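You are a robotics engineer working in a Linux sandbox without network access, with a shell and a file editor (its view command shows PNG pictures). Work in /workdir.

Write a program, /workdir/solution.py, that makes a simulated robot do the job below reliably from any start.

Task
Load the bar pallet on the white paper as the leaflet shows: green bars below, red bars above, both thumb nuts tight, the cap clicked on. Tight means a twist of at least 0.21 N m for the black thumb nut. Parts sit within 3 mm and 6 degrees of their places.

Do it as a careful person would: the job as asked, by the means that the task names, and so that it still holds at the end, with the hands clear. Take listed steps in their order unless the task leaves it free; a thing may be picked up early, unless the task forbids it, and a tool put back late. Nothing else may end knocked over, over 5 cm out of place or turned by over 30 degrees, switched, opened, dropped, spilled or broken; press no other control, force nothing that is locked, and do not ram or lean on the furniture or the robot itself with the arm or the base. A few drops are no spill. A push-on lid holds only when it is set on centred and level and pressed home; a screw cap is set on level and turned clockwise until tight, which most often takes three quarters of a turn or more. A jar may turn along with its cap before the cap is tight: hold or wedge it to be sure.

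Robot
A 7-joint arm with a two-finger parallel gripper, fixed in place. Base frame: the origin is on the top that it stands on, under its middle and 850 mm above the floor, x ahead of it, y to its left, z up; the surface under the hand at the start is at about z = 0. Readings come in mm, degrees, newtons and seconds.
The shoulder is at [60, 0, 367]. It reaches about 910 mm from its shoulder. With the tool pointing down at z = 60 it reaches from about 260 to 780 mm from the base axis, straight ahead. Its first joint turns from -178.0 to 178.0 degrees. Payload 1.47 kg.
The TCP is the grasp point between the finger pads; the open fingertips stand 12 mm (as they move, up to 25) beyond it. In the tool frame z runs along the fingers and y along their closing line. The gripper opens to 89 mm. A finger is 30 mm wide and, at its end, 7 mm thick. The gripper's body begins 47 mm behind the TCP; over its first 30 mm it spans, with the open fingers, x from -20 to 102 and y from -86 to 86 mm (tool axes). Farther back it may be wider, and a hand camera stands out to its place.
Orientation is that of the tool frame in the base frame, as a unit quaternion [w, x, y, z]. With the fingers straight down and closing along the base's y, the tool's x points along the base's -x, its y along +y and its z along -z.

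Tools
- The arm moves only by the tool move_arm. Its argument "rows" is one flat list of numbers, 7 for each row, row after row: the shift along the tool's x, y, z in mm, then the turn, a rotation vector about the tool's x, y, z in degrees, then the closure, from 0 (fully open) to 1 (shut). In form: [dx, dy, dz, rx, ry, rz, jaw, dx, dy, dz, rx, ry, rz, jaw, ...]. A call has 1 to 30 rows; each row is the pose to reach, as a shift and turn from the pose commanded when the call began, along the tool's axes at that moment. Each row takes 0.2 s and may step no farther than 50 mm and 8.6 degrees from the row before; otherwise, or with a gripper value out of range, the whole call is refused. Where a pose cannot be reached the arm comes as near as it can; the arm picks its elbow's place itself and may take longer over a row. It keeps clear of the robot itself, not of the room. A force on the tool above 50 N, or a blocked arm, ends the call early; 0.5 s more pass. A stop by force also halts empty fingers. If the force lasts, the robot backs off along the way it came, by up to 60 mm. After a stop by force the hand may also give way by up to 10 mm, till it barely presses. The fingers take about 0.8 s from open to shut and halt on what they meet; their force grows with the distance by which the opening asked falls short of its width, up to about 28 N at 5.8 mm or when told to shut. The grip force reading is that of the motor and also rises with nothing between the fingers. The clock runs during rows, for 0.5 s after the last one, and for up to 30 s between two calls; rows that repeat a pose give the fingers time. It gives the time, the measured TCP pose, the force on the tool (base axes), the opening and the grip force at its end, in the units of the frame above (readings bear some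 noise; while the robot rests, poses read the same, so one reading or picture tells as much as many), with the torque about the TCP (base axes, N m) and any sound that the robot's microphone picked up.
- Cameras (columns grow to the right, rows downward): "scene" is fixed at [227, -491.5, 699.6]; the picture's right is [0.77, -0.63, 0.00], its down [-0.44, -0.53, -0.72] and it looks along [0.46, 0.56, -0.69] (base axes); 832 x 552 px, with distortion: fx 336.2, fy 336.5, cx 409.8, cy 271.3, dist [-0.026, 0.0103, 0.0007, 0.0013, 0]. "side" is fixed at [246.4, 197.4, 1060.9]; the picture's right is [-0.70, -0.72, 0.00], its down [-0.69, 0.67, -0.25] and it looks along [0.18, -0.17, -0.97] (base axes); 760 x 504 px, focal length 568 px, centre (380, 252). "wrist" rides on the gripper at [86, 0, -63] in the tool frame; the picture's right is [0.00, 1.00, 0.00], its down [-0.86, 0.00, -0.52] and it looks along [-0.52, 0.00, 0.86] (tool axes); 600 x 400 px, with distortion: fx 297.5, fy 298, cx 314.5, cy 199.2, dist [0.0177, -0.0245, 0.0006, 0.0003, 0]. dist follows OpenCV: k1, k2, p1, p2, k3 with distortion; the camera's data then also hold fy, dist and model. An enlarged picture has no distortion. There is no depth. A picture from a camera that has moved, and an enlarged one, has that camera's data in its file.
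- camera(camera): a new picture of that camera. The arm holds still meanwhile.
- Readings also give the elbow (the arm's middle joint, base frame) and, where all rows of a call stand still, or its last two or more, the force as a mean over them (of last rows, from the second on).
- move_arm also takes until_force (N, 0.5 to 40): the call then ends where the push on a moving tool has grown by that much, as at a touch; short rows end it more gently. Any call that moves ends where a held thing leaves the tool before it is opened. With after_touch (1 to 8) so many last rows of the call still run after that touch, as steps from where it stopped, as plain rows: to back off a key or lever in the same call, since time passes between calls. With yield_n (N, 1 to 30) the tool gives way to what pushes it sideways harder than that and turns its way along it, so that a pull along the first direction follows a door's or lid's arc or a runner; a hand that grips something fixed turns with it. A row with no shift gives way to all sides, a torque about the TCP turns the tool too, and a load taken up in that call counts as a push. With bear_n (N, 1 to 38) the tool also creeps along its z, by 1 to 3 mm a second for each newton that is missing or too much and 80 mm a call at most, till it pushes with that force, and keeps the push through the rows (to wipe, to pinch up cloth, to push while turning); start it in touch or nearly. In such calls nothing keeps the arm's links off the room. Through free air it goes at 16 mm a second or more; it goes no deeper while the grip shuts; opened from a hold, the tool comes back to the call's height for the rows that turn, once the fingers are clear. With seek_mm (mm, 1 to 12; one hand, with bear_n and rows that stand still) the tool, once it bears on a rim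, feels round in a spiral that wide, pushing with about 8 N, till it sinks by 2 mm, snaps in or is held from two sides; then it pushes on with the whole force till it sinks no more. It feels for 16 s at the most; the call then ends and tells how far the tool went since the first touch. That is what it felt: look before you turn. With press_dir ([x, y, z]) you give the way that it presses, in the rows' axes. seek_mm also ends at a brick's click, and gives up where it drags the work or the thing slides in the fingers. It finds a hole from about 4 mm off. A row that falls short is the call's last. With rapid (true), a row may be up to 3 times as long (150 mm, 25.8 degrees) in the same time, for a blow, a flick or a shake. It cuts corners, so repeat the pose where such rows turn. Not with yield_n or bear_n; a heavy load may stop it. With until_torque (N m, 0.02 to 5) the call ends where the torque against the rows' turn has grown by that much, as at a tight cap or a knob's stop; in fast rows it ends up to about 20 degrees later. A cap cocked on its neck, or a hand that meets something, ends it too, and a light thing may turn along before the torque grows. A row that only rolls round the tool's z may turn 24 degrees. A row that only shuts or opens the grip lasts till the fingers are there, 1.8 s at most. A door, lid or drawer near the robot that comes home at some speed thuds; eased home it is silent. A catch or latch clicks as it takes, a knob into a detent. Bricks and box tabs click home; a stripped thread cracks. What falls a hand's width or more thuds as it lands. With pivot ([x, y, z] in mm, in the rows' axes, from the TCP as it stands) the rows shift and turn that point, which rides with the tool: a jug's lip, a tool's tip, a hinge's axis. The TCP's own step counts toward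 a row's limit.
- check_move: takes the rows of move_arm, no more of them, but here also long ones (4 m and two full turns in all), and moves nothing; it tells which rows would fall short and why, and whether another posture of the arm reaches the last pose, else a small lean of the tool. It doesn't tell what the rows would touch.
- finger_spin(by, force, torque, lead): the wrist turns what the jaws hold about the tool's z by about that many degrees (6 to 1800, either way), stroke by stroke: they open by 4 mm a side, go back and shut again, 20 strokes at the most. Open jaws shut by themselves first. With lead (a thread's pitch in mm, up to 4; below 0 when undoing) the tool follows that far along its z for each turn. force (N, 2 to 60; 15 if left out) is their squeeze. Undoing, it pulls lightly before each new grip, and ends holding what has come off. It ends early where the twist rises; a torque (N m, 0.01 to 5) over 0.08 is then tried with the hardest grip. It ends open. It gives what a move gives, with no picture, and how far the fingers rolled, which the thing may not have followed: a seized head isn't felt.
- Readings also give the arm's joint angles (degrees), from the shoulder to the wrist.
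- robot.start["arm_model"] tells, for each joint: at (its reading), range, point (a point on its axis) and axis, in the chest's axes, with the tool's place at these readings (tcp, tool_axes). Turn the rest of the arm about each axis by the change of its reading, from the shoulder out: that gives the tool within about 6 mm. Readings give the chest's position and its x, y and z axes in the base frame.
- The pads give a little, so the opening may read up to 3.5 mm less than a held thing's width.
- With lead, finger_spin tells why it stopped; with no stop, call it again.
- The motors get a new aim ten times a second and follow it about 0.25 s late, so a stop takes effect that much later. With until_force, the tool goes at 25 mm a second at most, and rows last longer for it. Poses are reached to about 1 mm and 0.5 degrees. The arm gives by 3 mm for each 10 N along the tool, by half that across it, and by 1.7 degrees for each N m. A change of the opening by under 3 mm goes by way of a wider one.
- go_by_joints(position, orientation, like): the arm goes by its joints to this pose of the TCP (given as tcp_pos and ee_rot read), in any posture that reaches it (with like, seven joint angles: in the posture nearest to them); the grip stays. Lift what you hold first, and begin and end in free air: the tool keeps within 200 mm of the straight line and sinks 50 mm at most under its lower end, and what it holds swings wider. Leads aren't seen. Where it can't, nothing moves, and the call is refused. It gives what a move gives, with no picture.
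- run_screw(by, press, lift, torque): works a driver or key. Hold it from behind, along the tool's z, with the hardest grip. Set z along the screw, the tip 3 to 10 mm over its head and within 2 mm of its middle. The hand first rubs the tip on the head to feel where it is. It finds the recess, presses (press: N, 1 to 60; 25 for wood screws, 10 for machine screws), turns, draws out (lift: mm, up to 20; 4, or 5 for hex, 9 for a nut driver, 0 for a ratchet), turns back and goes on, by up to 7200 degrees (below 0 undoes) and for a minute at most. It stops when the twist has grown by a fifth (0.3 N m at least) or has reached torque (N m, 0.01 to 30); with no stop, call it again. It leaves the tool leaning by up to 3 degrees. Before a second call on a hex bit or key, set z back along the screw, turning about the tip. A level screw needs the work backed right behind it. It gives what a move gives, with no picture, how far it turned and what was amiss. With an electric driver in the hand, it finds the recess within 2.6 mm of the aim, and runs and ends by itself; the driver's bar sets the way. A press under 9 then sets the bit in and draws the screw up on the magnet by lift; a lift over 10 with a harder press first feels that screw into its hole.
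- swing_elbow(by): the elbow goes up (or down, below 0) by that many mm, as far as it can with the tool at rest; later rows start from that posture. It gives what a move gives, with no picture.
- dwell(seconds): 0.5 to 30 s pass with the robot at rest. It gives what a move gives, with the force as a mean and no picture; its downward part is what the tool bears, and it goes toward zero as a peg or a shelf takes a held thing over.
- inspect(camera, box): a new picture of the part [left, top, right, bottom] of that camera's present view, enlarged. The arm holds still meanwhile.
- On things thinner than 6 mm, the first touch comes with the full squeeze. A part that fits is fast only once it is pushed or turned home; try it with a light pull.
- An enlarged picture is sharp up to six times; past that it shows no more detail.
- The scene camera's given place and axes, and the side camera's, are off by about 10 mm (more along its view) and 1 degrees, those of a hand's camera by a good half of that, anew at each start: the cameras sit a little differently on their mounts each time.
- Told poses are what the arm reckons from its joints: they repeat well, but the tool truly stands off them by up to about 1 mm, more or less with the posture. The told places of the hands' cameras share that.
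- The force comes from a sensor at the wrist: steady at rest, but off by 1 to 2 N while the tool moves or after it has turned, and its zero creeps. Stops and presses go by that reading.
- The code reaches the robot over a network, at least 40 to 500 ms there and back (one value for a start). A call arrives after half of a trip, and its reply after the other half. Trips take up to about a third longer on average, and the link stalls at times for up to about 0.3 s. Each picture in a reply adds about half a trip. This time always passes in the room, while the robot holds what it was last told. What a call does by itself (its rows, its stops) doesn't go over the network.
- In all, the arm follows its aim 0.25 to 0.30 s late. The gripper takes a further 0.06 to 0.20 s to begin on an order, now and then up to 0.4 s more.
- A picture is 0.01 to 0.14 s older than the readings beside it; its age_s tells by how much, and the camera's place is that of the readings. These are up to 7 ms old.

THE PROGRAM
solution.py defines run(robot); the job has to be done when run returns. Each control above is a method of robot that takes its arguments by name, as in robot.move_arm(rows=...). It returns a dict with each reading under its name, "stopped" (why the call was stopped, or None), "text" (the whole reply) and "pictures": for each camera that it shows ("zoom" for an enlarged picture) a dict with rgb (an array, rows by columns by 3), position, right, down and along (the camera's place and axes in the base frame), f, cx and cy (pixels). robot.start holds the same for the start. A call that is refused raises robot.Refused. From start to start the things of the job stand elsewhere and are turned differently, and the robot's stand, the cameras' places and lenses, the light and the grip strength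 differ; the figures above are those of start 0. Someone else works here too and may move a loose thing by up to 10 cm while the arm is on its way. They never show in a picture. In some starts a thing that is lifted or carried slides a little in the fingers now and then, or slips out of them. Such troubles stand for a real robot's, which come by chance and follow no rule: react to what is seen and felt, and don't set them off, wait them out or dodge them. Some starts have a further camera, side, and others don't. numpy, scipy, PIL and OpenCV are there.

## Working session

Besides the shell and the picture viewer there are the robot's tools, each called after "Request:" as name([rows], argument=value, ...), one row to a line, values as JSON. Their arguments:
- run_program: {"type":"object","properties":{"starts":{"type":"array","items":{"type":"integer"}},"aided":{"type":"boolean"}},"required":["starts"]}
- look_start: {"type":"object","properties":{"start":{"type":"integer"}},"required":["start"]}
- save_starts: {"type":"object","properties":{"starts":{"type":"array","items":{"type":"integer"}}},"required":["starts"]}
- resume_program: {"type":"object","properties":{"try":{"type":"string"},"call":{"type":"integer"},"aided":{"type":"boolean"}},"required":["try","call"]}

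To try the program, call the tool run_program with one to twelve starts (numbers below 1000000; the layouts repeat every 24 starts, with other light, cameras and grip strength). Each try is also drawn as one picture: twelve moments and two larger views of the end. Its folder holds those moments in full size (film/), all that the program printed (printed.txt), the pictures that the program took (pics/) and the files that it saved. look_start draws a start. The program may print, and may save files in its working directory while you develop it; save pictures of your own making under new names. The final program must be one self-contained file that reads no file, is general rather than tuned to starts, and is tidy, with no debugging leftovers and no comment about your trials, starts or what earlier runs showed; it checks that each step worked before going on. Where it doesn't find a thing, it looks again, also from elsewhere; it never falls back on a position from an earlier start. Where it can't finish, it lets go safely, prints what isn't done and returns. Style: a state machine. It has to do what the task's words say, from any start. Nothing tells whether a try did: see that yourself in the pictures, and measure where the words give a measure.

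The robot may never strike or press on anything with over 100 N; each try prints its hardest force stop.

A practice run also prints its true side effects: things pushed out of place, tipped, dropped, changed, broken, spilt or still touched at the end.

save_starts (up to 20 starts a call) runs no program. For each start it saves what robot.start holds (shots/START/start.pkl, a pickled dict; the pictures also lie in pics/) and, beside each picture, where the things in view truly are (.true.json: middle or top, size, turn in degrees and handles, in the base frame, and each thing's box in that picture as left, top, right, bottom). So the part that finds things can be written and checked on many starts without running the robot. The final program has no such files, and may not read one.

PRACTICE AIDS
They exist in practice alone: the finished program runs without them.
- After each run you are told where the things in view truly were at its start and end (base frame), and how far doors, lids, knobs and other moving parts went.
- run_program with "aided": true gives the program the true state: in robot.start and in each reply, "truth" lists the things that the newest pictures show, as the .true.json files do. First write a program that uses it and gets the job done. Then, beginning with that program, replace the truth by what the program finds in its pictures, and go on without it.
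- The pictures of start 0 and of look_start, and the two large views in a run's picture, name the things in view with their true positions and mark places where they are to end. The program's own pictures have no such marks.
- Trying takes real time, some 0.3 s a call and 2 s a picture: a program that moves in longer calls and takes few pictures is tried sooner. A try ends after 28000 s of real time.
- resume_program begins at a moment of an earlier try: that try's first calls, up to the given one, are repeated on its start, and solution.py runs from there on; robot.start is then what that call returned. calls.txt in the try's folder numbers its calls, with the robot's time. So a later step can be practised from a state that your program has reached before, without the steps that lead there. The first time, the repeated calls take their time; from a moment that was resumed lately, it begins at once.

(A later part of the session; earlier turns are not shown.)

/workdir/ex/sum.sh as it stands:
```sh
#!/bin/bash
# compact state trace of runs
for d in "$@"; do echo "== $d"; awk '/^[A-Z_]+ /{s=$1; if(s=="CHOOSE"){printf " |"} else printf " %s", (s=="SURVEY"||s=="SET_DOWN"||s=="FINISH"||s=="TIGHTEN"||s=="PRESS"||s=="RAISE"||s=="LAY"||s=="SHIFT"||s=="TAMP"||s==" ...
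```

Request:
run_program(starts=[112,113,117,195,198,200,201,202,204,205,206,208], aided=true)

```text
start 112: the program ran to its end; ended at 1162 s after 527 calls; force stops 0; side effects: none; picture: runs/036_start112/film.png
truly, at the start (base frame, mm): green anodised bar middle [296.0, -39.0, 17.0], turned -44.0 degrees; green anodised bar middle [547.0, -190.0, 13.0], turned 114.0 degrees; green anodised bar middle [366.0, -111.0, 17.0], turned -45.0 degrees; green anodised bar middle [401.0, -146.0, 17.0], turned -47.0 degrees; green anodised bar middle [436.0, -182.0, 17.0], turned -44.0 degrees; red anodised bar middle [391.0, 53.0, 16.0], turned -47.0 degrees; red anodised bar middle [425.0, 18.0, 17.0], turned -44.0 degrees; red anodised bar middle [460.0, -18.0, 17.0], turned -45.0 degrees; red anodised bar middle [282.0, 249.0, 13.0], turned 95.0 degrees; red anodised bar middle [664.0, -63.0, 13.0], turned -136.0 degrees; yellow divider middle [282.0, 445.0, 22.0], turned -45.0 degrees; white strap middle [459.0, 268.0, 20.0], turned -45.0 degrees; black thumb nut middle [207.0, 428.0, 16.0], turned -89.0 degrees; black thumb nut middle [549.0, 70.0, 8.0], turned 100.0 degrees; blue cap middle [346.0, 233.0, 9.0], turned 21.0 degrees; bar pallet middle [331.0, 97.0, 55.0], turned -58.0 degrees
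truly, at the end (base frame, mm): green anodised bar middle [298.0, 94.0, 25.0], turned -59.0 degrees; green anodised bar middle [214.0, 234.0, 25.0], turned -59.0 degrees; green anodised bar middle [277.0, 129.0, 25.0], turned 120.0 degrees; green anodised bar middle [235.0, 199.0, 25.0], turned 122.0 degrees; green anodised bar middle [255.0, 164.0, 25.0], turned -58.0 degrees; red anodised bar middle [277.0, 129.0, 58.0], turned 123.0 degrees; red anodised bar middle [213.0, 234.0, 58.0], turned -59.0 degrees; red anodised bar middle [235.0, 199.0, 58.0], turned 120.0 degrees; red anodised bar middle [298.0, 94.0, 58.0], turned -59.0 degrees; red anodised bar middle [256.0, 164.0, 58.0], turned -59.0 degrees; yellow divider middle [256.0, 164.0, 43.0], turned -59.0 degrees; white strap middle [256.0, 165.0, 74.0], turned -59.0 degrees; black thumb nut middle [287.0, 87.0, 86.0], turned -1.0 degrees; black thumb nut middle [202.0, 227.0, 86.0], turned 99.0 degrees; blue cap middle [244.0, 157.0, 88.0], turned 48.0 degrees; bar pallet middle [256.0, 164.0, 46.0], turned -59.0 degrees
truly, parts that move: feeder ram slides from 0 (shut) to 124 (open) mm: 0 at the start, 0 to 0 on the way, 0 at the end
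Done: the pallet is loaded, both nuts are tight and the cap has clicked on.

start 113: the program ran to its end; ended at 1025 s after 505 calls; force stops 0; side effects: none; picture: runs/036_start113/film.png
truly, at the start (base frame, mm): green anodised bar middle [348.0, 294.0, 13.0], turned 3.0 degrees; green anodised bar middle [214.0, 110.0, 17.0], turned -91.0 degrees; green anodised bar middle [214.0, 60.0, 17.0], turned -90.0 degrees; green anodised bar middle [506.0, -104.0, 13.0], turned 103.0 degrees; green anodised bar middle [214.0, -40.0, 17.0], turned -89.0 degrees; red anodised bar middle [346.0, 160.0, 17.0], turned -91.0 degrees; red anodised bar middle [469.0, 12.0, 13.0], turned 170.0 degrees; red anodised bar middle [180.0, -129.0, 13.0], turned -30.0 degrees; red anodised bar middle [346.0, 10.0, 17.0], turned -88.0 degrees; red anodised bar middle [313.0, -94.0, 13.0], turned 90.0 degrees; yellow divider middle [513.0, 515.0, 22.0], turned -90.0 degrees; white strap middle [513.0, 265.0, 20.0], turned -90.0 degrees; black thumb nut middle [416.0, 419.0, 13.0], turned -84.0 degrees; black thumb nut middle [375.0, 485.0, 8.0], turned -83.0 degrees; blue cap middle [509.0, 100.0, 9.0], turned -56.0 degrees; strap board middle [485.0, 390.0, 8.0], turned -90.0 degrees
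truly, at the end (base frame, mm): green anodised bar middle [219.0, 310.0, 25.0], turned 87.0 degrees; green anodised bar middle [224.0, 432.0, 25.0], turned -91.0 degrees; green anodised bar middle [222.0, 392.0, 25.0], turned 88.0 degrees; green anodised bar middle [221.0, 350.0, 25.0], turned -93.0 degrees; green anodised bar middle [217.0, 268.0, 25.0], turned -92.0 degrees; red anodised bar middle [218.0, 269.0, 58.0], turned -92.0 degrees; red anodised bar middle [220.0, 309.0, 58.0], turned 89.0 degrees; red anodised bar middle [223.0, 432.0, 58.0], turned -92.0 degrees; red anodised bar middle [220.0, 350.0, 58.0], turned -93.0 degrees; red anodised bar middle [222.0, 391.0, 58.0], turned 89.0 degrees; yellow divider middle [221.0, 350.0, 43.0], turned -92.0 degrees; white strap middle [221.0, 351.0, 74.0], turned -92.0 degrees; black thumb nut middle [210.0, 433.0, 86.0], turned 15.0 degrees; black thumb nut middle [204.0, 269.0, 86.0], turned 32.0 degrees; blue cap middle [207.0, 351.0, 88.0], turned 61.0 degrees; bar pallet middle [221.0, 350.0, 46.0], turned -92.0 degrees
truly, parts that move: feeder ram slides from 0 (shut) to 124 (open) mm: 0 at the start, 0 to 0 on the way, 0 at the end
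Done: the pallet is loaded, both nuts are tight and the cap has clicked on.

start 117: the program ran to its end; ended at 1275 s after 619 calls; force stops 0; side effects: none; picture: runs/036_start117/film.png
truly, at the start (base frame, mm): green anodised bar middle [321.0, -18.0, 17.0], turned -44.0 degrees; green anodised bar middle [356.0, -54.0, 17.0], turned -46.0 degrees; green anodised bar middle [392.0, -89.0, 17.0], turned -45.0 degrees; green anodised bar middle [427.0, -124.0, 17.0], turned -47.0 degrees; green anodised bar middle [343.0, -237.0, 13.0], turned 65.0 degrees; red anodised bar middle [416.0, 74.0, 16.0], turned -45.0 degrees; red anodised bar middle [609.0, 116.0, 13.0], turned 63.0 degrees; red anodised bar middle [485.0, 4.0, 17.0], turned -45.0 degrees; red anodised bar middle [520.0, -31.0, 17.0], turned -43.0 degrees; red anodised bar middle [586.0, -176.0, 13.0], turned 125.0 degrees; yellow divider middle [298.0, 448.0, 22.0], turned -45.0 degrees; white strap middle [475.0, 272.0, 20.0], turned -45.0 degrees; black thumb nut middle [225.0, 309.0, 8.0], turned 157.0 degrees; black thumb nut middle [354.0, 254.0, 13.0], turned 177.0 degrees; blue cap middle [354.0, 573.0, 9.0], turned 129.0 degrees; bar pallet middle [318.0, 89.0, 53.0], turned -36.0 degrees
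truly, at the end (base frame, mm): green anodised bar middle [273.0, 106.0, 25.0], turned 118.0 degrees; green anodised bar middle [293.0, 69.0, 25.0], turned -62.0 degrees; green anodised bar middle [254.0, 141.0, 25.0], turned -62.0 degrees; green anodised bar middle [235.0, 177.0, 25.0], turned 119.0 degrees; green anodised bar middle [216.0, 213.0, 25.0], turned -62.0 degrees; red anodised bar middle [235.0, 178.0, 58.0], turned 116.0 degrees; red anodised bar middle [254.0, 142.0, 58.0], turned -62.0 degrees; red anodised bar middle [274.0, 105.0, 58.0], turned 120.0 degrees; red anodised bar middle [215.0, 214.0, 58.0], turned -61.0 degrees; red anodised bar middle [293.0, 69.0, 58.0], turned -62.0 degrees; yellow divider middle [255.0, 142.0, 43.0], turned -62.0 degrees; white strap middle [256.0, 141.0, 77.0], turned -62.0 degrees; black thumb nut middle [281.0, 62.0, 87.0], turned 103.0 degrees; black thumb nut middle [204.0, 207.0, 93.0], turned -129.0 degrees; blue cap middle [354.0, 573.0, 9.0], turned 129.0 degrees; bar pallet middle [255.0, 141.0, 46.0], turned -62.0 degrees
Not done. Still to put on: 1 x nut, 1 x cap

start 195: the program ran to its end; ended at 1382 s after 694 calls; force stops 0; side effects: none; picture: runs/036_start195/film.png
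truly, at the start (base frame, mm): green anodised bar middle [214.0, 60.0, 17.0], turned -89.0 degrees; green anodised bar middle [214.0, 10.0, 17.0], turned -91.0 degrees; green anodised bar middle [214.0, -40.0, 17.0], turned -90.0 degrees; green anodised bar middle [223.0, -156.0, 17.0], turned -88.0 degrees; green anodised bar middle [272.0, -244.0, 13.0], turned -56.0 degrees; red anodised bar middle [429.0, -40.0, 13.0], turned 179.0 degrees; red anodised bar middle [347.0, 240.0, 13.0], turned 137.0 degrees; red anodised bar middle [346.0, -40.0, 17.0], turned -90.0 degrees; red anodised bar middle [346.0, -90.0, 17.0], turned -88.0 degrees; red anodised bar middle [346.0, -140.0, 17.0], turned -91.0 degrees; yellow divider middle [513.0, 415.0, 22.0], turned -90.0 degrees; white strap middle [513.0, 165.0, 20.0], turned -90.0 degrees; black thumb nut middle [436.0, 196.0, 16.0], turned 78.0 degrees; black thumb nut middle [251.0, 469.0, 8.0], turned -145.0 degrees; blue cap middle [404.0, 49.0, 16.0], turned -99.0 degrees; network lead middle [420.0, -374.0, 37.0]
truly, at the end (base frame, mm): green anodised bar middle [223.0, 219.0, 25.0], turned 88.0 degrees; green anodised bar middle [222.0, 179.0, 25.0], turned -91.0 degrees; green anodised bar middle [225.0, 343.0, 25.0], turned -92.0 degrees; green anodised bar middle [224.0, 260.0, 25.0], turned -90.0 degrees; green anodised bar middle [225.0, 301.0, 25.0], turned 90.0 degrees; red anodised bar middle [222.0, 178.0, 58.0], turned -90.0 degrees; red anodised bar middle [223.0, 219.0, 58.0], turned 90.0 degrees; red anodised bar middle [225.0, 342.0, 58.0], turned -91.0 degrees; red anodised bar middle [223.0, 260.0, 58.0], turned -91.0 degrees; red anodised bar middle [225.0, 301.0, 58.0], turned 91.0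 degrees; yellow divider middle [224.0, 260.0, 43.0], turned -91.0 degrees; white strap middle [224.0, 260.0, 74.0], turned -91.0 degrees; black thumb nut middle [209.0, 179.0, 86.0], turned -72.0 degrees; black thumb nut middle [211.0, 343.0, 86.0], turned -25.0 degrees; blue cap middle [210.0, 261.0, 88.0], turned -42.0 degrees; bar pallet middle [224.0, 260.0, 46.0], turned -91.0 degrees
truly, parts that move: feeder ram slides from 0 (shut) to 124 (open) mm: 0 at the start, 0 to 0 on the way, 0 at the end
Done: the pallet is loaded, both nuts are tight and the cap has clicked on.

start 198: the program ran to its end; ended at 678 s after 346 calls; force stops 0; side effects: none; picture: runs/036_start198/film.png
truly, at the start (base frame, mm): green anodised bar middle [325.0, -23.0, 17.0], turned -51.0 degrees; green anodised bar middle [431.0, -306.0, 13.0], turned -67.0 degrees; green anodised bar middle [392.0, -89.0, 17.0], turned -45.0 degrees; green anodised bar middle [427.0, -124.0, 17.0], turned -47.0 degrees; green anodised bar middle [588.0, -166.0, 13.0], turned -146.0 degrees; red anodised bar middle [597.0, 96.0, 13.0], turned 75.0 degrees; red anodised bar middle [450.0, 39.0, 17.0], turned -45.0 degrees; red anodised bar middle [485.0, 4.0, 17.0], turned -45.0 degrees; red anodised bar middle [716.0, -8.0, 13.0], turned -42.0 degrees; red anodised bar middle [556.0, -66.0, 17.0], turned -46.0 degrees; yellow divider middle [301.0, 441.0, 22.0], turned -47.0 degrees; white strap middle [472.0, 259.0, 20.0], turned -47.0 degrees; black thumb nut middle [334.0, 181.0, 9.0], turned -74.0 degrees; black thumb nut middle [275.0, 253.0, 8.0], turned -24.0 degrees; blue cap middle [174.0, 370.0, 9.0], turned -117.0 degrees; bar pallet middle [335.0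, 104.0, 49.0], turned -48.0 degrees
truly, at the end (base frame, mm): green anodised bar middle [325.0, -23.0, 17.0], turned -51.0 degrees; green anodised bar middle [431.0, -306.0, 13.0], turned -67.0 degrees; green anodised bar middle [392.0, -89.0, 17.0], turned -45.0 degrees; green anodised bar middle [427.0, -124.0, 17.0], turned -47.0 degrees; green anodised bar middle [588.0, -166.0, 13.0], turned -146.0 degrees; red anodised bar middle [597.0, 96.0, 13.0], turned 75.0 degrees; red anodised bar middle [451.0, 39.0, 17.0], turned -45.0 degrees; red anodised bar middle [485.0, 4.0, 17.0], turned -45.0 degrees; red anodised bar middle [716.0, -8.0, 13.0], turned -42.0 degrees; red anodised bar middle [556.0, -67.0, 17.0], turned -46.0 degrees; yellow divider middle [301.0, 441.0, 22.0], turned -47.0 degrees; white strap middle [472.0, 259.0, 20.0], turned -47.0 degrees; black thumb nut middle [324.0, 172.0, 8.0], turned -75.0 degrees; black thumb nut middle [337.0, -276.0, 8.0], turned -146.0 degrees; blue cap middle [174.0, 370.0, 9.0], turned -117.0 degrees; bar pallet middle [307.0, 141.0, 44.0], turned -49.0 degrees
truly, parts that move: feeder ram slides from 0 (shut) to 124 (open) mm: 0 at the start, 0 to 0 on the way, 0 at the end
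Not done. Still to put on: 5 x green, 1 x divider, 5 x red, 1 x strap, 2 x nut, 1 x cap

start 200: the program ran to its end; ended at 1192 s after 579 calls; force stops 0; side effects: none; picture: runs/036_start200/film.png
truly, at the start (base frame, mm): green anodised bar middle [327.0, -23.0, 17.0], turned -53.0 degrees; green anodised bar middle [356.0, -54.0, 17.0], turned -46.0 degrees; green anodised bar middle [383.0, -283.0, 13.0], turned 176.0 degrees; green anodised bar middle [427.0, -124.0, 17.0], turned -47.0 degrees; green anodised bar middle [491.0, -136.0, 17.0], turned -45.0 degrees; red anodised bar middle [414.0, 75.0, 16.0], turned -46.0 degrees; red anodised bar middle [411.0, 212.0, 21.0], turned -56.0 degrees; red anodised bar middle [485.0, 4.0, 17.0], turned -45.0 degrees; red anodised bar middle [520.0, -31.0, 17.0], turned -43.0 degrees; red anodised bar middle [613.0, -148.0, 13.0], turned -78.0 degrees; yellow divider middle [282.0, 443.0, 22.0], turned -45.0 degrees; white strap middle [499.0, 306.0, 12.0], turned -45.0 degrees; black thumb nut middle [432.0, 185.0, 16.0], turned -152.0 degrees; black thumb nut middle [616.0, 109.0, 8.0], turned -5.0 degrees; blue cap middle [118.0, 312.0, 9.0], turned -45.0 degrees; bar pallet middle [322.0, 115.0, 53.0], turned -55.0 degrees
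truly, at the end (base frame, mm): green anodised bar middle [278.0, 115.0, 25.0], turned 124.0 degrees; green anodised bar middle [208.0, 216.0, 25.0], turned -55.0 degrees; green anodised bar middle [302.0, 82.0, 25.0], turned -55.0 degrees; green anodised bar middle [232.0, 183.0, 25.0], turned 126.0 degrees; green anodised bar middle [254.0, 149.0, 25.0], turned -55.0 degrees; red anodised bar middle [231.0, 183.0, 58.0], turned 123.0 degrees; red anodised bar middle [255.0, 149.0, 58.0], turned -55.0 degrees; red anodised bar middle [278.0, 115.0, 58.0], turned 126.0 degrees; red anodised bar middle [302.0, 82.0, 58.0], turned -55.0 degrees; red anodised bar middle [208.0, 215.0, 58.0], turned -55.0 degrees; yellow divider middle [255.0, 150.0, 43.0], turned -55.0 degrees; white strap middle [255.0, 148.0, 74.0], turned -55.0 degrees; black thumb nut middle [291.0, 74.0, 86.0], turned -29.0 degrees; black thumb nut middle [196.0, 208.0, 86.0], turned -150.0 degrees; blue cap middle [244.0, 141.0, 88.0], turned -38.0 degrees; bar pallet middle [255.0, 149.0, 46.0], turned -55.0 degrees
truly, parts that move: feeder ram slides from 0 (shut) to 124 (open) mm: 0 at the start, 0 to 0 on the way, 0 at the end
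Done: the pallet is loaded, both nuts are tight and the cap has clicked on.

start 201: the program ran to its end; ended at 1042 s after 444 calls; force stops 0; side effects: none; picture: runs/036_start201/film.png
truly, at the start (base frame, mm): green anodised bar middle [260.0, -214.0, 17.0], turned -179.0 degrees; green anodised bar middle [-56.0, -209.0, 13.0], turned 16.0 degrees; green anodised bar middle [160.0, -214.0, 17.0], turned 180.0 degrees; green anodised bar middle [110.0, -214.0, 17.0], turned 178.0 degrees; green anodised bar middle [-30.0, -469.0, 13.0], turned -124.0 degrees; red anodised bar middle [260.0, -346.0, 17.0], turned 179.0 degrees; red anodised bar middle [71.0, -502.0, 13.0], turned -164.0 degrees; red anodised bar middle [197.0, -490.0, 13.0], turned -21.0 degrees; red anodised bar middle [110.0, -346.0, 17.0], turned -178.0 degrees; red anodised bar middle [60.0, -346.0, 17.0], turned 179.0 degrees; yellow divider middle [615.0, -513.0, 22.0], turned 180.0 degrees; white strap middle [365.0, -513.0, 20.0], turned 180.0 degrees; black thumb nut middle [445.0, -372.0, 8.0], turned 137.0 degrees; black thumb nut middle [502.0, -351.0, 8.0], turned 82.0 degrees; blue cap middle [341.0, -357.0, 9.0], turned -35.0 degrees; bar pallet middle [452.0, -218.0, 46.0], turned 180.0 degrees
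truly, at the end (base frame, mm): green anodised bar middle [453.0, -218.0, 25.0], turned 179.0 degrees; green anodised bar middle [494.0, -219.0, 25.0], turned 1.0 degrees; green anodised bar middle [371.0, -218.0, 25.0], turned -180.0 degrees; green anodised bar middle [535.0, -219.0, 25.0], turned -180.0 degrees; green anodised bar middle [412.0, -219.0, 25.0], turned -1.0 degrees; red anodised bar middle [412.0, -219.0, 58.0], turned 0.0 degrees; red anodised bar middle [535.0, -220.0, 57.0], turned -178.0 degrees; red anodised bar middle [494.0, -220.0, 58.0], turned 0.0 degrees; red anodised bar middle [371.0, -218.0, 58.0], turned -180.0 degrees; red anodised bar middle [453.0, -218.0, 58.0], turned 179.0 degrees; yellow divider middle [453.0, -219.0, 43.0], turned 180.0 degrees; white strap middle [453.0, -219.0, 74.0], turned 180.0 degrees; black thumb nut middle [371.0, -204.0, 86.0], turned -73.0 degrees; black thumb nut middle [535.0, -205.0, 86.0], turned 139.0 degrees; blue cap middle [453.0, -205.0, 88.0], turned -5.0 degrees; bar pallet middle [453.0, -219.0, 46.0], turned 180.0 degrees
Done: the pallet is loaded, both nuts are tight and the cap has clicked on.

start 202: the program ran to its end; ended at 1018 s after 484 calls; force stops 0; side effects: none; picture: runs/036_start202/film.png
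truly, at the start (base frame, mm): green anodised bar middle [260.0, -214.0, 17.0], turned -179.0 degrees; green anodised bar middle [210.0, -214.0, 17.0], turned 179.0 degrees; green anodised bar middle [160.0, -214.0, 17.0], turned 180.0 degrees; green anodised bar middle [110.0, -214.0, 17.0], turned 178.0 degrees; green anodised bar middle [-33.0, -344.0, 13.0], turned -58.0 degrees; red anodised bar middle [571.0, -367.0, 13.0], turned 122.0 degrees; red anodised bar middle [109.0, -429.0, 13.0], turned -90.0 degrees; red anodised bar middle [160.0, -346.0, 17.0], turned 180.0 degrees; red anodised bar middle [110.0, -346.0, 17.0], turned -178.0 degrees; red anodised bar middle [203.0, -498.0, 13.0], turned 174.0 degrees; yellow divider middle [615.0, -513.0, 22.0], turned 180.0 degrees; white strap middle [365.0, -513.0, 20.0], turned 180.0 degrees; black thumb nut middle [418.0, -370.0, 8.0], turned 102.0 degrees; black thumb nut middle [273.0, -398.0, 12.0], turned 70.0 degrees; blue cap middle [294.0, -446.0, 17.0], turned -114.0 degrees; bar pallet middle [452.0, -218.0, 46.0], turned 180.0 degrees
truly, at the end (base frame, mm): green anodised bar middle [411.0, -215.0, 25.0], turned -5.0 degrees; green anodised bar middle [492.0, -221.0, 25.0], turned -3.0 degrees; green anodised bar middle [370.0, -212.0, 25.0], turned 177.0 degrees; green anodised bar middle [534.0, -224.0, 25.0], turned 176.0 degrees; green anodised bar middle [451.0, -218.0, 25.0], turned 175.0 degrees; red anodised bar middle [493.0, -221.0, 58.0], turned -3.0 degrees; red anodised bar middle [411.0, -216.0, 58.0], turned -3.0 degrees; red anodised bar middle [370.0, -212.0, 58.0], turned 176.0 degrees; red anodised bar middle [452.0, -218.0, 58.0], turned 175.0 degrees; red anodised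 bar middle [533.0, -224.0, 58.0], turned 176.0 degrees; yellow divider middle [452.0, -218.0, 43.0], turned 176.0 degrees; white strap middle [452.0, -218.0, 74.0], turned 176.0 degrees; black thumb nut middle [534.0, -210.0, 86.0], turned 67.0 degrees; black thumb nut middle [371.0, -198.0, 86.0], turned 125.0 degrees; blue cap middle [453.0, -204.0, 88.0], turned -28.0 degrees; bar pallet middle [452.0, -218.0, 46.0], turned 176.0 degrees
Done: the pallet is loaded, both nuts are tight and the cap has clicked on.

start 204: the program ran to its end; ended at 1599 s after 728 calls; force stops 0; side effects: none; picture: runs/036_start204/film.png
truly, at the start (base frame, mm): green anodised bar middle [321.0, -18.0, 17.0], turned -44.0 degrees; green anodised bar middle [356.0, -54.0, 17.0], turned -46.0 degrees; green anodised bar middle [539.0, -197.0, 13.0], turned 161.0 degrees; green anodised bar middle [465.0, -156.0, 17.0], turned -56.0 degrees; green anodised bar middle [697.0, -23.0, 13.0], turned -178.0 degrees; red anodised bar middle [416.0, 75.0, 16.0], turned -46.0 degrees; red anodised bar middle [450.0, 40.0, 17.0], turned -44.0 degrees; red anodised bar middle [485.0, 4.0, 17.0], turned -45.0 degrees; red anodised bar middle [520.0, -31.0, 17.0], turned -43.0 degrees; red anodised bar middle [615.0, 84.0, 13.0], turned -131.0 degrees; yellow divider middle [281.0, 444.0, 22.0], turned -45.0 degrees; white strap middle [458.0, 267.0, 20.0], turned -45.0 degrees; black thumb nut middle [322.0, 251.0, 8.0], turned -97.0 degrees; black thumb nut middle [109.0, 310.0, 8.0], turned -29.0 degrees; blue cap middle [337.0, 214.0, 10.0], turned -136.0 degrees; bar tray middle [438.0, -42.0, 5.0], turned -45.0 degrees
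truly, at the end (base frame, mm): green anodised bar middle [212.0, 250.0, 25.0], turned -70.0 degrees; green anodised bar middle [240.0, 173.0, 25.0], turned -70.0 degrees; green anodised bar middle [255.0, 135.0, 25.0], turned 109.0 degrees; green anodised bar middle [226.0, 211.0, 25.0], turned 111.0 degrees; green anodised bar middle [268.0, 96.0, 25.0], turned -70.0 degrees; red anodised bar middle [254.0, 134.0, 58.0], turned 108.0 degrees; red anodised bar middle [212.0, 250.0, 58.0], turned -70.0 degrees; red anodised bar middle [226.0, 212.0, 58.0], turned 109.0 degrees; red anodised bar middle [240.0, 172.0, 58.0], turned -70.0 degrees; red anodised bar middle [269.0, 97.0, 58.0], turned -70.0 degrees; yellow divider middle [241.0, 173.0, 43.0], turned -70.0 degrees; white strap middle [241.0, 173.0, 74.0], turned -70.0 degrees; black thumb nut middle [256.0, 91.0, 86.0], turned -79.0 degrees; black thumb nut middle [199.0, 245.0, 86.0], turned 48.0 degrees; blue cap middle [227.0, 168.0, 88.0], turned -139.0 degrees; bar pallet middle [240.0, 173.0, 46.0], turned -70.0 degrees
truly, parts that move: feeder ram slides from 0 (shut) to 124 (open) mm: 0 at the start, 0 to 0 on the way, 0 at the end
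Done: the pallet is loaded, both nuts are tight and the cap has clicked on.

start 205: the program ran to its end; ended at 1063 s after 523 calls; force stops 0; side effects: none; picture: runs/036_start205/film.png
truly, at the start (base frame, mm): green anodised bar middle [214.0, 260.0, 17.0], turned -89.0 degrees; green anodised bar middle [324.0, 47.0, 17.0], turned 92.0 degrees; green anodised bar middle [214.0, 160.0, 17.0], turned -90.0 degrees; green anodised bar middle [214.0, 110.0, 17.0], turned -92.0 degrees; green anodised bar middle [191.0, -16.0, 13.0], turned -127.0 degrees; red anodised bar middle [361.0, 474.0, 13.0], turned 20.0 degrees; red anodised bar middle [494.0, 128.0, 13.0], turned -14.0 degrees; red anodised bar middle [346.0, 160.0, 17.0], turned -90.0 degrees; red anodised bar middle [358.0, 246.0, 17.0], turned -135.0 degrees; red anodised bar middle [356.0, -53.0, 13.0], turned 111.0 degrees; yellow divider middle [519.0, 609.0, 22.0], turned -90.0 degrees; white strap middle [520.0, 359.0, 20.0], turned -90.0 degrees; black thumb nut middle [361.0, 588.0, 8.0], turned -26.0 degrees; black thumb nut middle [447.0, 304.0, 16.0], turned 44.0 degrees; blue cap middle [400.0, 377.0, 9.0], turned -97.0 degrees; bar pallet middle [218.0, 452.0, 46.0], turned -90.0 degrees
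truly, at the end (base frame, mm): green anodised bar middle [218.0, 414.0, 25.0], turned 86.0 degrees; green anodised bar middle [223.0, 495.0, 25.0], turned 88.0 degrees; green anodised bar middle [220.0, 455.0, 25.0], turned -93.0 degrees; green anodised bar middle [225.0, 537.0, 25.0], turned -93.0 degrees; green anodised bar middle [215.0, 373.0, 25.0], turned 1.0 degrees; red anodised bar middle [220.0, 455.0, 58.0], turned -93.0 degrees; red anodised bar middle [215.0, 373.0, 58.0], turned -93.0 degrees; red anodised bar middle [223.0, 495.0, 58.0], turned 88.0 degrees; red anodised bar middle [218.0, 414.0, 58.0], turned 88.0 degrees; red anodised bar middle [225.0, 536.0, 58.0], turned -93.0 degrees; yellow divider middle [220.0, 455.0, 43.0], turned -93.0 degrees; white strap middle [221.0, 455.0, 74.0], turned -94.0 degrees; black thumb nut middle [211.0, 537.0, 86.0], turned 29.0 degrees; black thumb nut middle [201.0, 373.0, 86.0], turned 131.0 degrees; blue cap middle [206.0, 455.0, 88.0], turned 19.0 degrees; bar pallet middle [220.0, 454.0, 46.0], turned -93.0 degrees
Done: the pallet is loaded, both nuts are tight and the cap has clicked on.

start 206: the program ran to its end; ended at 1135 s after 602 calls; force stops 0; side effects: none; picture: runs/036_start206/film.png
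truly, at the start (base frame, mm): green anodised bar middle [194.0, -109.0, 17.0], turned -134.0 degrees; green anodised bar middle [158.0, -144.0, 17.0], turned -136.0 degrees; green anodised bar middle [123.0, -180.0, 17.0], turned -135.0 degrees; green anodised bar middle [88.0, -215.0, 17.0], turned -137.0 degrees; green anodised bar middle [52.0, -250.0, 17.0], turned -134.0 degrees; red anodised bar middle [287.0, -202.0, 17.0], turned -136.0 degrees; red anodised bar middle [252.0, -238.0, 17.0], turned -134.0 degrees; red anodised bar middle [173.0, -322.0, 17.0], turned 179.0 degrees; red anodised bar middle [280.0, -448.0, 13.0], turned -40.0 degrees; red anodised bar middle [16.0, -354.0, 13.0], turned 170.0 degrees; yellow divider middle [656.0, -69.0, 22.0], turned -135.0 degrees; white strap middle [479.0, -246.0, 20.0], turned -135.0 degrees; black thumb nut middle [477.0, -36.0, 8.0], turned 47.0 degrees; black thumb nut middle [394.0, -155.0, 8.0], turned -34.0 degrees; blue cap middle [485.0, 106.0, 9.0], turned -45.0 degrees; strap board middle [548.0, -138.0, 8.0], turned -135.0 degrees
truly, at the end (base frame, mm): green anodised bar middle [385.0, 32.0, 25.0], turned 45.0 degrees; green anodised bar middle [295.0, -53.0, 25.0], turned -137.0 degrees; green anodised bar middle [414.0, 61.0, 25.0], turned -136.0 degrees; green anodised bar middle [354.0, 4.0, 25.0], turned -137.0 degrees; green anodised bar middle [325.0, -24.0, 25.0], turned 43.0 degrees; red anodised bar middle [295.0, -53.0, 58.0], turned -136.0 degrees; red anodised bar middle [384.0, 32.0, 58.0], turned 44.0 degrees; red anodised bar middle [414.0, 61.0, 58.0], turned -135.0 degrees; red anodised bar middle [326.0, -24.0, 58.0], turned 43.0 degrees; red anodised bar middle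 [354.0, 4.0, 58.0], turned -137.0 degrees; yellow divider middle [355.0, 4.0, 43.0], turned -136.0 degrees; white strap middle [355.0, 4.0, 74.0], turned -136.0 degrees; black thumb nut middle [286.0, -43.0, 86.0], turned 0.0 degrees; black thumb nut middle [404.0, 71.0, 86.0], turned 70.0 degrees; blue cap middle [345.0, 14.0, 88.0], turned -61.0 degrees; bar pallet middle [355.0, 4.0, 46.0], turned -136.0 degrees
truly, parts that move: feeder ram slides from 0 (shut) to 124 (open) mm: 0 at the start, 0 to 0 on the way, 0 at the end
Done: the pallet is loaded, both nuts are tight and the cap has clicked on.

start 208: the program ran to its end; ended at 1230 s after 583 calls; force stops 0; side effects: none; picture: runs/036_start208/film.png
truly, at the start (base frame, mm): green anodised bar middle [296.0, -39.0, 17.0], turned -44.0 degrees; green anodised bar middle [547.0, -190.0, 13.0], turned 114.0 degrees; green anodised bar middle [366.0, -111.0, 17.0], turned -45.0 degrees; green anodised bar middle [401.0, -146.0, 17.0], turned -47.0 degrees; green anodised bar middle [436.0, -182.0, 17.0], turned -44.0 degrees; red anodised bar middle [391.0, 53.0, 16.0], turned -47.0 degrees; red anodised bar middle [425.0, 18.0, 17.0], turned -44.0 degrees; red anodised bar middle [460.0, -18.0, 17.0], turned -45.0 degrees; red anodised bar middle [282.0, 249.0, 13.0], turned 95.0 degrees; red anodised bar middle [664.0, -63.0, 13.0], turned -136.0 degrees; yellow divider middle [282.0, 445.0, 22.0], turned -45.0 degrees; white strap middle [459.0, 268.0, 20.0], turned -45.0 degrees; black thumb nut middle [207.0, 428.0, 16.0], turned -89.0 degrees; black thumb nut middle [549.0, 70.0, 8.0], turned 100.0 degrees; blue cap middle [346.0, 233.0, 9.0], turned 21.0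 degrees; desk computer middle [741.0, -284.0, 224.0], turned -45.0 degrees
truly, at the end (base frame, mm): green anodised bar middle [208.0, 221.0, 25.0], turned -48.0 degrees; green anodised bar middle [317.0, 98.0, 25.0], turned -48.0 degrees; green anodised bar middle [289.0, 129.0, 25.0], turned 131.0 degrees; green anodised bar middle [235.0, 190.0, 25.0], turned 132.0 degrees; green anodised bar middle [263.0, 159.0, 25.0], turned -49.0 degrees; red anodised bar middle [290.0, 129.0, 58.0], turned 133.0 degrees; red anodised bar middle [317.0, 99.0, 57.0], turned -48.0 degrees; red anodised bar middle [235.0, 190.0, 58.0], turned 130.0 degrees; red anodised bar middle [208.0, 220.0, 58.0], turned -48.0 degrees; red anodised bar middle [262.0, 160.0, 58.0], turned -48.0 degrees; yellow divider middle [262.0, 159.0, 43.0], turned -48.0 degrees; white strap middle [263.0, 160.0, 74.0], turned -48.0 degrees; black thumb nut middle [307.0, 89.0, 86.0], turned -149.0 degrees; black thumb nut middle [198.0, 211.0, 86.0], turned 112.0 degrees; blue cap middle [252.0, 150.0, 88.0], turned 29.0 degrees; bar pallet middle [263.0, 160.0, 46.0], turned -48.0 degrees
truly, parts that move: feeder ram slides from 0 (shut) to 124 (open) mm: 0 at the start, 0 to 0 on the way, 0 at the end
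Done: the pallet is loaded, both nuts are tight and the cap has clicked on.
```

```bash
cd /workdir; cp tmp/final_v11.py solution.py; bash ex/sum.sh runs/036*; for d in runs/036*; do grep -n -B7 -A2 "passed its limit" $d/log.txt | cut -c1-200 | sed "s|^|${d#runs/036_start} |"; done
```

```text
== runs/036_start112
 SURVEY |r AP PI SET_DOWN | RAISE LAY SURVEY |g .(-0.6) |g .(-1.8) |g .(-0.6) |g ~(-0.9) |g .(-0.9) |d .(0.8) |r .(-0.6) |r .(-0.6) |r ~(-0.7) |r ~(-1.2) |r .(-0.4) |s .(0.4) |n AP PI AL IN TIGHTEN(8.8)(4.0)(-0.4) CH(-0.8) |n AP PI AL IN~ TIGHTEN(8.7)(4.1)(-0.3) CH(-1.0) |c AP PI AL IN PRESS CH(1.3) | FINISH
== runs/036_start113
 SURVEY |g .(-0.4) |g .(-0.9) |g AP!R PI AL IN CH(-0.5) |g AP PI AL SET_DOWN |g .(-1.1) |g AP PI AL SET_DOWN |g .(-0.1) |d .(0.6) |r .(-1.1) |r .(-0.9) |r .(-0.2) |r .(-0.5) |r AP PI AL SET_DOWN |r .(-0.2) |s .(0.4) |n AP PI AL IN TIGHTEN(9.0)(4.2)(0.1) CH(-0.1) |n AP PI AL IN TIGHTEN(8.8)(3.7)(-0.2) CH(-0.2) |c AP PI AL IN PRESS CH(1.0) | FINISH
== runs/036_start117
 SURVEY |n AP PI SET_DOWN | RAISE LAY SURVEY |g .(-1.0) |g .(-0.0) |g .(-1.1) |g ~(-0.6) |g AP PI AL AL SET_DOWN |g .(0.9) |d .(0.9) |r .(-1.8) |r .(-0.7) |r AP PI AL IN~ AL IN CH(-1.1) |r ~(-1.0) |r .(-1.3) |s .(3.8) |n AP PI AL IN TIGHTEN(9.2)(4.1)(0.4) CH(0.1) |n AP PI AL SET_DOWN |n AP PI AL IN~ TIGHTEN(8.0)(5.2)(5.2)(5.4)(5.7)(5.6)(5.8)(5.4)(5.3) FINISH
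== runs/036_start195
 SURVEY |r AP PI SET_DOWN | SHIFT SURVEY |g AP PI AP |g AP PI AL AL IN CH(-0.1) |g AP PI AL SET_DOWN |g .(-1.3) |g AP PI AL SET_DOWN |g .(-0.1) |g AP PI AL SET_DOWN |g ~(0.4) |g AP PI AL SET_DOWN |g .(-1.3) |d AP PI AL SURVEY |d .(1.7) |r .(-1.1) |r .(0.1) |r ~(-0.0) |r .(0.1) |r ~(-0.2) |s ~(1.6) |n AP PI AL IN TIGHTEN(9.2)(5.0)(-0.2)(-0.1) CH(-0.2) |n AP PI AL IN TIGHTEN(9.4)(4.5)(0.4) CH(0.2) | SURVEY |c AP PI AL!RR IN PRESS CH(1.8) | FINISH
== runs/036_start198
 SURVEY |n AP PI SET_DOWN | RAISE LAY SURVEY | RAISE LAY SURVEY | RAISE LAY SURVEY | RAISE LAY SURVEY | RAISE LAY SURVEY | RAISE LAY FINISH
== runs/036_start200
 SURVEY SURVEY | RAISE LAY SURVEY |g .(-0.5) |g AP PI AP |g .(-1.5) |g .(1.0) |g .(-0.3) |g ~(0.0) |d .(1.0) |r .(-0.9) |r .(-0.8) |r ~(-0.6) |r ~(-0.5) |r .(0.1) |s AP PI AL SET_DOWN |s .(0.4) |n AP PI AL IN TIGHTEN(8.7)(4.1)(-0.1)(-0.1) CH(-0.8) |n AP PI AL IN TIGHTEN(8.7)(4.1)(-0.1) CH(-1.0) |c AP PI AL IN PRESS CH(1.8) | FINISH
== runs/036_start201
 SURVEY |g .(-0.7) |g .(0.1) |g .(-0.3) |g AP PI AL AL IN~ CH(-1.2) |g ~(0.9) |d .(0.6) |r .(-0.3) |r AP PI AL IN~~~ CH(-0.0) |r .(-0.6) |r AP PI AL IN~~~ CH(-1.3) |r .(-0.7) |s .(0.1) |n AP PI AL IN TIGHTEN(8.9)(4.1)(-0.1) CH(-0.5) |n AP PI AL IN TIGHTEN(8.5)(3.4)(-0.8) CH(-0.8) |c AP PI AL IN PRESS CH(1.1) | FINISH
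== runs/036_start202
 SURVEY |g .(-0.8) |g .(0.5) |g .(0.2) |g ~(-1.7) |g AP PI AL IN~ AL SET_DOWN |g ~(-0.5) |d .(0.7) |r .(-0.5) |r .(-0.7) |r .(-0.6) |r AP PI AP |r .(-0.5) |r .(-0.2) |s .(0.0) |n AP PI AL IN~ TIGHTEN(8.7)(4.2)(0.1) CH(-0.4) |n AP PI AL IN TIGHTEN(8.8)(4.2)(-0.6) CH(-0.3) |c AP PI AL IN PRESS CH(1.6) | FINISH
== runs/036_start204
 SURVEY | RAISE LAY SURVEY | SHIFT SURVEY |g .(-0.1) |g .(-1.5) |g .(-0.4) |g .(0.1) |g .(-0.7) |d .(1.1) |r .(-0.5) |r .(-1.3) |r .(-0.5) |r .(-0.7) |r .(-1.3) |s .(0.5) |n AP PI AP PI AP PI AP PI SURVEY |n AP PI AP PI AL IN TIGHTEN(8.9)(4.5)(-0.0)(-0.4) CH(-0.6) |n AP PI AL IN TIGHTEN(8.5)(3.8)(-0.2) CH(-0.3) | SURVEY | SURVEY |c AP PI AL SET_DOWN |c AP PI AL IN PRESS CH(1.8) | FINISH
== runs/036_start205
 SURVEY |g .(-0.7) |g AP PI .(-0.8) |g .(-0.9) |g .(0.4) |g AP PI AP PI AL SURVEY |g AP PI AL SET_DOWN |g .(-0.9) |d .(-0.2) |r .(-0.5) |r .(-0.6) |r .(-0.7) |r .(-0.5) |r .(-0.5) |s .(-0.3) |n AP PI AL IN TIGHTEN(8.6)(3.8)(-0.6) CH(-0.3) |n AP PI AL IN TIGHTEN(8.5)(3.9)(0.1) CH(-0.1) |c AP PI AL IN PRESS CH(1.2) | FINISH
== runs/036_start206
 SURVEY | SHIFT SURVEY |g AP PI AL AL IN CH(-0.6) |g .(-0.2) |g AP PI AL SET_DOWN |g .(-0.1) |g AP PI AL SET_DOWN |g .(-0.6) |g AP PI AL SET_DOWN |g .(-0.7) |d AP PI AL SURVEY |d .(0.4) |r AP PI AP |r .(-0.5) |r .(-0.7) |r .(0.0) |r .(-0.3) |r ~(-0.7) |s .(-0.0) |n AP PI AL IN TIGHTEN(8.8)(4.7)(0.2)(0.1) CH(0.1) |n AP PI AL IN TIGHTEN(8.7)(4.0)(-0.1) CH(-0.1) |c AP PI AL IN PRESS CH(1.6) | FINISH
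== runs/036_start208
 SURVEY |r AP PI SET_DOWN | RAISE LAY SURVEY |g .(-1.2) |g .(-0.0) |g .(0.3) |g ~(-1.1) |g ~(-0.7) |d ~(1.8) |r AP PI AL AL IN CH(-0.5) |r .(-0.1) |r AP PI AL AL IN CH(-1.1) |r AP PI AL SURVEY |r .(-0.7) |r .(-0.2) |s AP PI AL AL IN CH(0.8) |n AP PI AL IN~ TIGHTEN(8.8)(4.3)(0.3) CH(0.2) |n AP PI AL IN TIGHTEN(8.6)(4.1)(-0.1) CH(0.5) |c AP PI AL IN PRESS CH(1.9) | FINISH
```

```bash
cd /workdir; L=runs/036_start117/log.txt; n=$(grep -n "ALIGN strap" $L | head -1 | cut -d: -f1); sed -n "$n,+32p" $L | cut -c1-190; echo ...; n=$(grep -n "^TIGHTEN" $L | tail -1 | cut -d: -f1); sed -n "$((n-10)),+52p" $L | grep -v "camera\|inspect" | cut -c1-250; grep -n "on pin\|^CHECK" runs/029_start101/log.txt | grep -A1 strap
```

```text
ALIGN strap
   #399 646s go_by_ [316.4 199.3 161.1] F [ 0.1  0.3 -1.3] o 49.9  [ 34  -8   4 158   1  30  87]  
   #400 647s move_a [316.6 199.3 141. ] F [-0.3 -0.3 -1.3] o 49.9    
   #402 camera {'camera': 'wrist'}
  held [ 0.1  0.3 18.7 -0.   0.1  0. ] 0.97
  pallet True [262.2 154.7  -0.9] y130.3 t0.0 0.76
   #403 650s move_a [262.9 154.7 130.9] F [ 0.3 -0.4 -1.4] o 49.9    
  pin 2 goal [262.5 154.9  91.9] y-49.7 t0.1
INSERT strap
   #404 651s move_a [263.4 155.  119.7] F [ 0.3 -0.1 -1.1] o 49.9    
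   #405 652s move_a [263.3 154.6  97.7] F [-0.2 -0.1 -1.3] o 49.9 {'until_force': 7}   
   #406 654s move_a [263.3 155.2  95. ] F [ 0.  -0.4  0.4] o 49.9 {'until_force': 7}  STOP stopped in row 4: touchw's line, as far along as the tool got 
CHECK strap
   #407 655s move_a [263.3 155.2  94.9] F [-0.3 -0.1 -0.1] o 57.6    
   #408 656s move_a [262.6 155.  164.8] F [ 0.   0.3 -0.2] o 57.6    
   #410 camera {'camera': 'wrist'}
  pallet True [262.4 154.5  -0.9] y130.3 t0.0 0.7
  on pin 3.8 ((0.9), [-0.7, -0.8])
CHOOSE strap
  target nut [174.6 351.6   6.2] y-0.0 t0.1 0.94 tool [174.6 351.6  29.2] y31.3 t0.1 cpu 2.3
APPROACH nut
   #411 663s go_by_ [174.8 351.9 164.9] F [-0.2  0.1 -0.5] o 57.6  [ 68  -1   4 149   0  32  40]  
   #413 camera {'camera': 'wrist'}
   #414 inspect {'camera': 'wrist', 'box': [241, 100, 375, 189]}
  target nut [175.  351.1   7. ] y-0.0 t0.5 0.95 tool [175.2 351.2  30. ] y31.0 t0.5 cpu 0.7
PICK nut
   #415 666s move_a [175.8 351.   71.1] F [0.2 0.4 0. ] o 44.9    
   #417 669s move_a [175.8 350.9  30.2] F [-0.2 -0.1  0.2] o 44.9 {'until_force': 7}   
   #418 671s move_a [175.7 350.8  30.3] F [-0.1  0.2  0.6] o 31.7    
   #419 672s move_a [175.8 350.6  59.9] F [ 0.  -0.1 -0.5] o 31.7    
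   #420 673s move_a [176.7 351.2 165.1] F [-0.1 -0.2 -0.7] o 31.7    
ALIGN nut
   #421 675s go_by_ [250.9 274.8 199.8] F [-0.2  0.2 -0.4] o 31.7  [ 54 -14   1 154   1  39  39]  
...
  held (array([-0.5, -0.1, 23.5]), [0.0, -0.0, -1.0]) 0.97
  pallet True [264.3 152.6  -0.9] y130.6 t0.0 0.82
  pin 4 goal [200.  206.  108.6] y140.6 t0.1
INSERT nut
   #508 912s move_a [199.6 205.8 128.7] F [ 0.2 -0.5  1.1] o 31.2    
   #509 914s move_a [199.7 206.1 121.8] F [0.1 0.4 0.3] o 31.2 {'until_force': 4}  STOP stopped in row 6: touchw's line, as far along as the tool got 
   #510 920s move_a [199.8 206.2 119.6] F [ 1.5  0.2 -0.1] o 30.8 {'wig': 1}   
   #511 922s move_a [199.7 206.1 118.6] F [ 0.1  0.1 -0.3] o 30.4 {'until_force': 4}  STOP stopped in row 3: touchw's line, as far along as the tool got 
TIGHTEN nut
   #512 923s move_a [199.6 206.1 118.5] F [-0.3 -0.4  0.1] o 44.9    
   #513 924s move_a [199.7 206.1 118.5] F [-0.4 -0.3 -0.4] o 44.9    
   #514 924s move_a [199.6 206.1 118.4] F [-0.1  0.  -0.5] o 44.9    
   #515 925s move_a [199.7 205.9 143.4] F [-0.7 -0.1 -0.3] o 44.9    
   #516 926s go_by_ [200.1 206.1 141.7] F [-0.6  0.2 -0.2] o 44.9  [ 55 -20   1 173   1  26 -80]  
  pallet True [264.9 152.8  -0.9] y130.9 t0.0 0.92
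  on pin 8.0 ((0.9), [2.0, -0.3])
   #520 929s move_a [199.8 205.1 113.5] F [0.3 0.2 0.2] o 44.9 {'until_force': 7}   
   #521 977s finger [198.1 208.4 110.6] F [ 0.1 -0.1 -0.8] o 46.4 {'by': 1500, 'torque': 0.2, 'force': 9, 'lead': 1.5} [ 42 -10  17 173  10  16 -24] STOP the twist at the wrist rose to the torque asked for {'fingers rolled': 643.0, 'strokes': 6}
   #522 989s finger [198.2 208.7 110.2] F [ 0.2  0.6 -0.9] o 46.9 {'by': 8, 'torque': 0.37} [ 40 -10  20 173  11  16 -12]  {'fingers rolled': 8.0, 'strokes': 2}
   #523 990s move_a [198.2 208.7 110.2] F [ 0.1  0.4 -1.1] o 45.5    
   #524 992s move_a [198.2 208.7 110.1] F [ 0.1  0.5 -1.1] o 45.5    
   #525 992s move_a [198.  208.6 110.1] F [ 0.3 -0.2 -0.6] o 45.5    
   #526 993s move_a [197.9 208.  135.2] F [ 0.4  0.5 -0.4] o 45.5    
   #527 994s go_by_ [200.2 205.1 138.6] F [ 0.5 -0.1 -0.3] o 45.5  [ 56 -19   0 173   0  25 -80]  
  pallet True [264.3 153.   -0.9] y130.3 t0.0 0.95
  on pin 5.2 ((0.94), [2.0, -0.1])
   #531 998s move_a [200.5 205.7 110.4] F [-0.1  0.2  0.1] o 45.5 {'until_force': 7}   
   #532 1009s finger [200.9 205.4 110.2] F [-0.2  0.1  0.5] o 47.5 {'by': 1500, 'torque': 0.2, 'force': 9, 'lead': 1.5} [ 55  -9   0 173   0  16 -79] STOP the twist at the wrist rose to the torque asked for {'fingers rolled': 1.0, 'strokes': 2}
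   #533 1014s finger [200.4 205.3 110.1] F [-0.2  0.2 -0.2] o 47.5 {'by': 8, 'torque': 0.37} [ 54  -9   2 173   1  16 -71]  {'fingers rolled': 8.0, 'strokes': 1}
   #534 1019s finger [200.6 205.6 110. ] F [-0.4  0.3 -0.4] o 47.3 {'by': 8, 'torque': 0.36} [ 53  -9   4 174   2  16 -64]  {'fingers rolled': 8.0, 'strokes': 1}
   #535 1031s finger [199.6 205.2 110.2] F [ 0.   0.5 -0.7] o 46.4 {'by': 8, 'torque': 0.34} [ 52 -10   5 174   3  16 -57] STOP the twist at the wrist rose to the torque asked for {'fingers rolled': 0.0, 'strokes': 2}
   #536 1033s move_a [199.6 205.2 110.2] F [-0.1  0.5 -0.6] o 45.1    
   #537 1034s move_a [199.6 205.3 110.2] F [-0.2  0.6  0. ] o 45.1    
   #538 1034s move_a [199.7 205.3 110.1] F [-0.3  0.3 -0.2] o 45.1    
   #539 1035s move_a [199.8 205.2 135.5] F [-0.1  0.4  0.2] o 45.1    
   #540 1036s go_by_ [200.5 206.1 138.9] F [-0.4  0.6  0. ] o 45.1  [ 55 -19   1 173   0  26 -80]  
  pallet True [264.3 152.6  -0.9] y130.5 t0.0 0.92
  on pin 5.2 ((0.93), [2.1, -0.2])
   #544 1039s move_a [200.  205.7 110.8] F [ 0.  -0.2  0.4] o 45.1 {'until_force': 7}   
   #545 1051s finger [200.6 206.3 110.3] F [-0.2 -0.2  0.2] o 47.5 {'by': 1500, 'torque': 0.2, 'force': 9, 'lead': 1.5} [ 55  -9   1 173   0  16 -78] STOP the twist at the wrist rose to the torque asked for {'fingers rolled': 0.0, 'strokes': 2}
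   #546 1056s finger [200.5 206.4 110.2] F [ 0.  -0.3 -0.1] o 47.5 {'by': 8, 'torque': 0.37} [ 53  -9   3 173   1  16 -71]  {'fingers rolled': 8.0, 'strokes': 1}
   #547 1061s finger [200.2 206.4 110.2] F [ 0.  -0.6  0. ] o 47.3 {'by': 8, 'torque': 0.36} [ 52  -9   4 173   2  16 -63]  {'fingers rolled': 8.0, 'strokes': 1}
   #548 1066s finger [201.  206.  110.2] F [ 0.2 -0.3  0.3] o 46.4 {'by': 8, 'torque': 0.34} [ 51  -9   6 173   3  16 -56]  {'fingers rolled': 8.0, 'strokes': 1}
   #549 1078s finger [200.2 205.3 109.7] F [ 0.  -0.4  0.2] o 45.5 {'by': 8, 'torque': 0.32} [ 50  -9   6 174   3  16 -53] STOP the twist at the wrist rose to the torque asked for {'fingers rolled': 0.0, 'strokes': 2}
   #550 1079s move_a [200.2 205.3 109.7] F [ 0.1 -0.2  0.1] o 45.5    
604:CHECK strap
609:  on pin 3.9 ((0.91), [0.6, -0.2])
```

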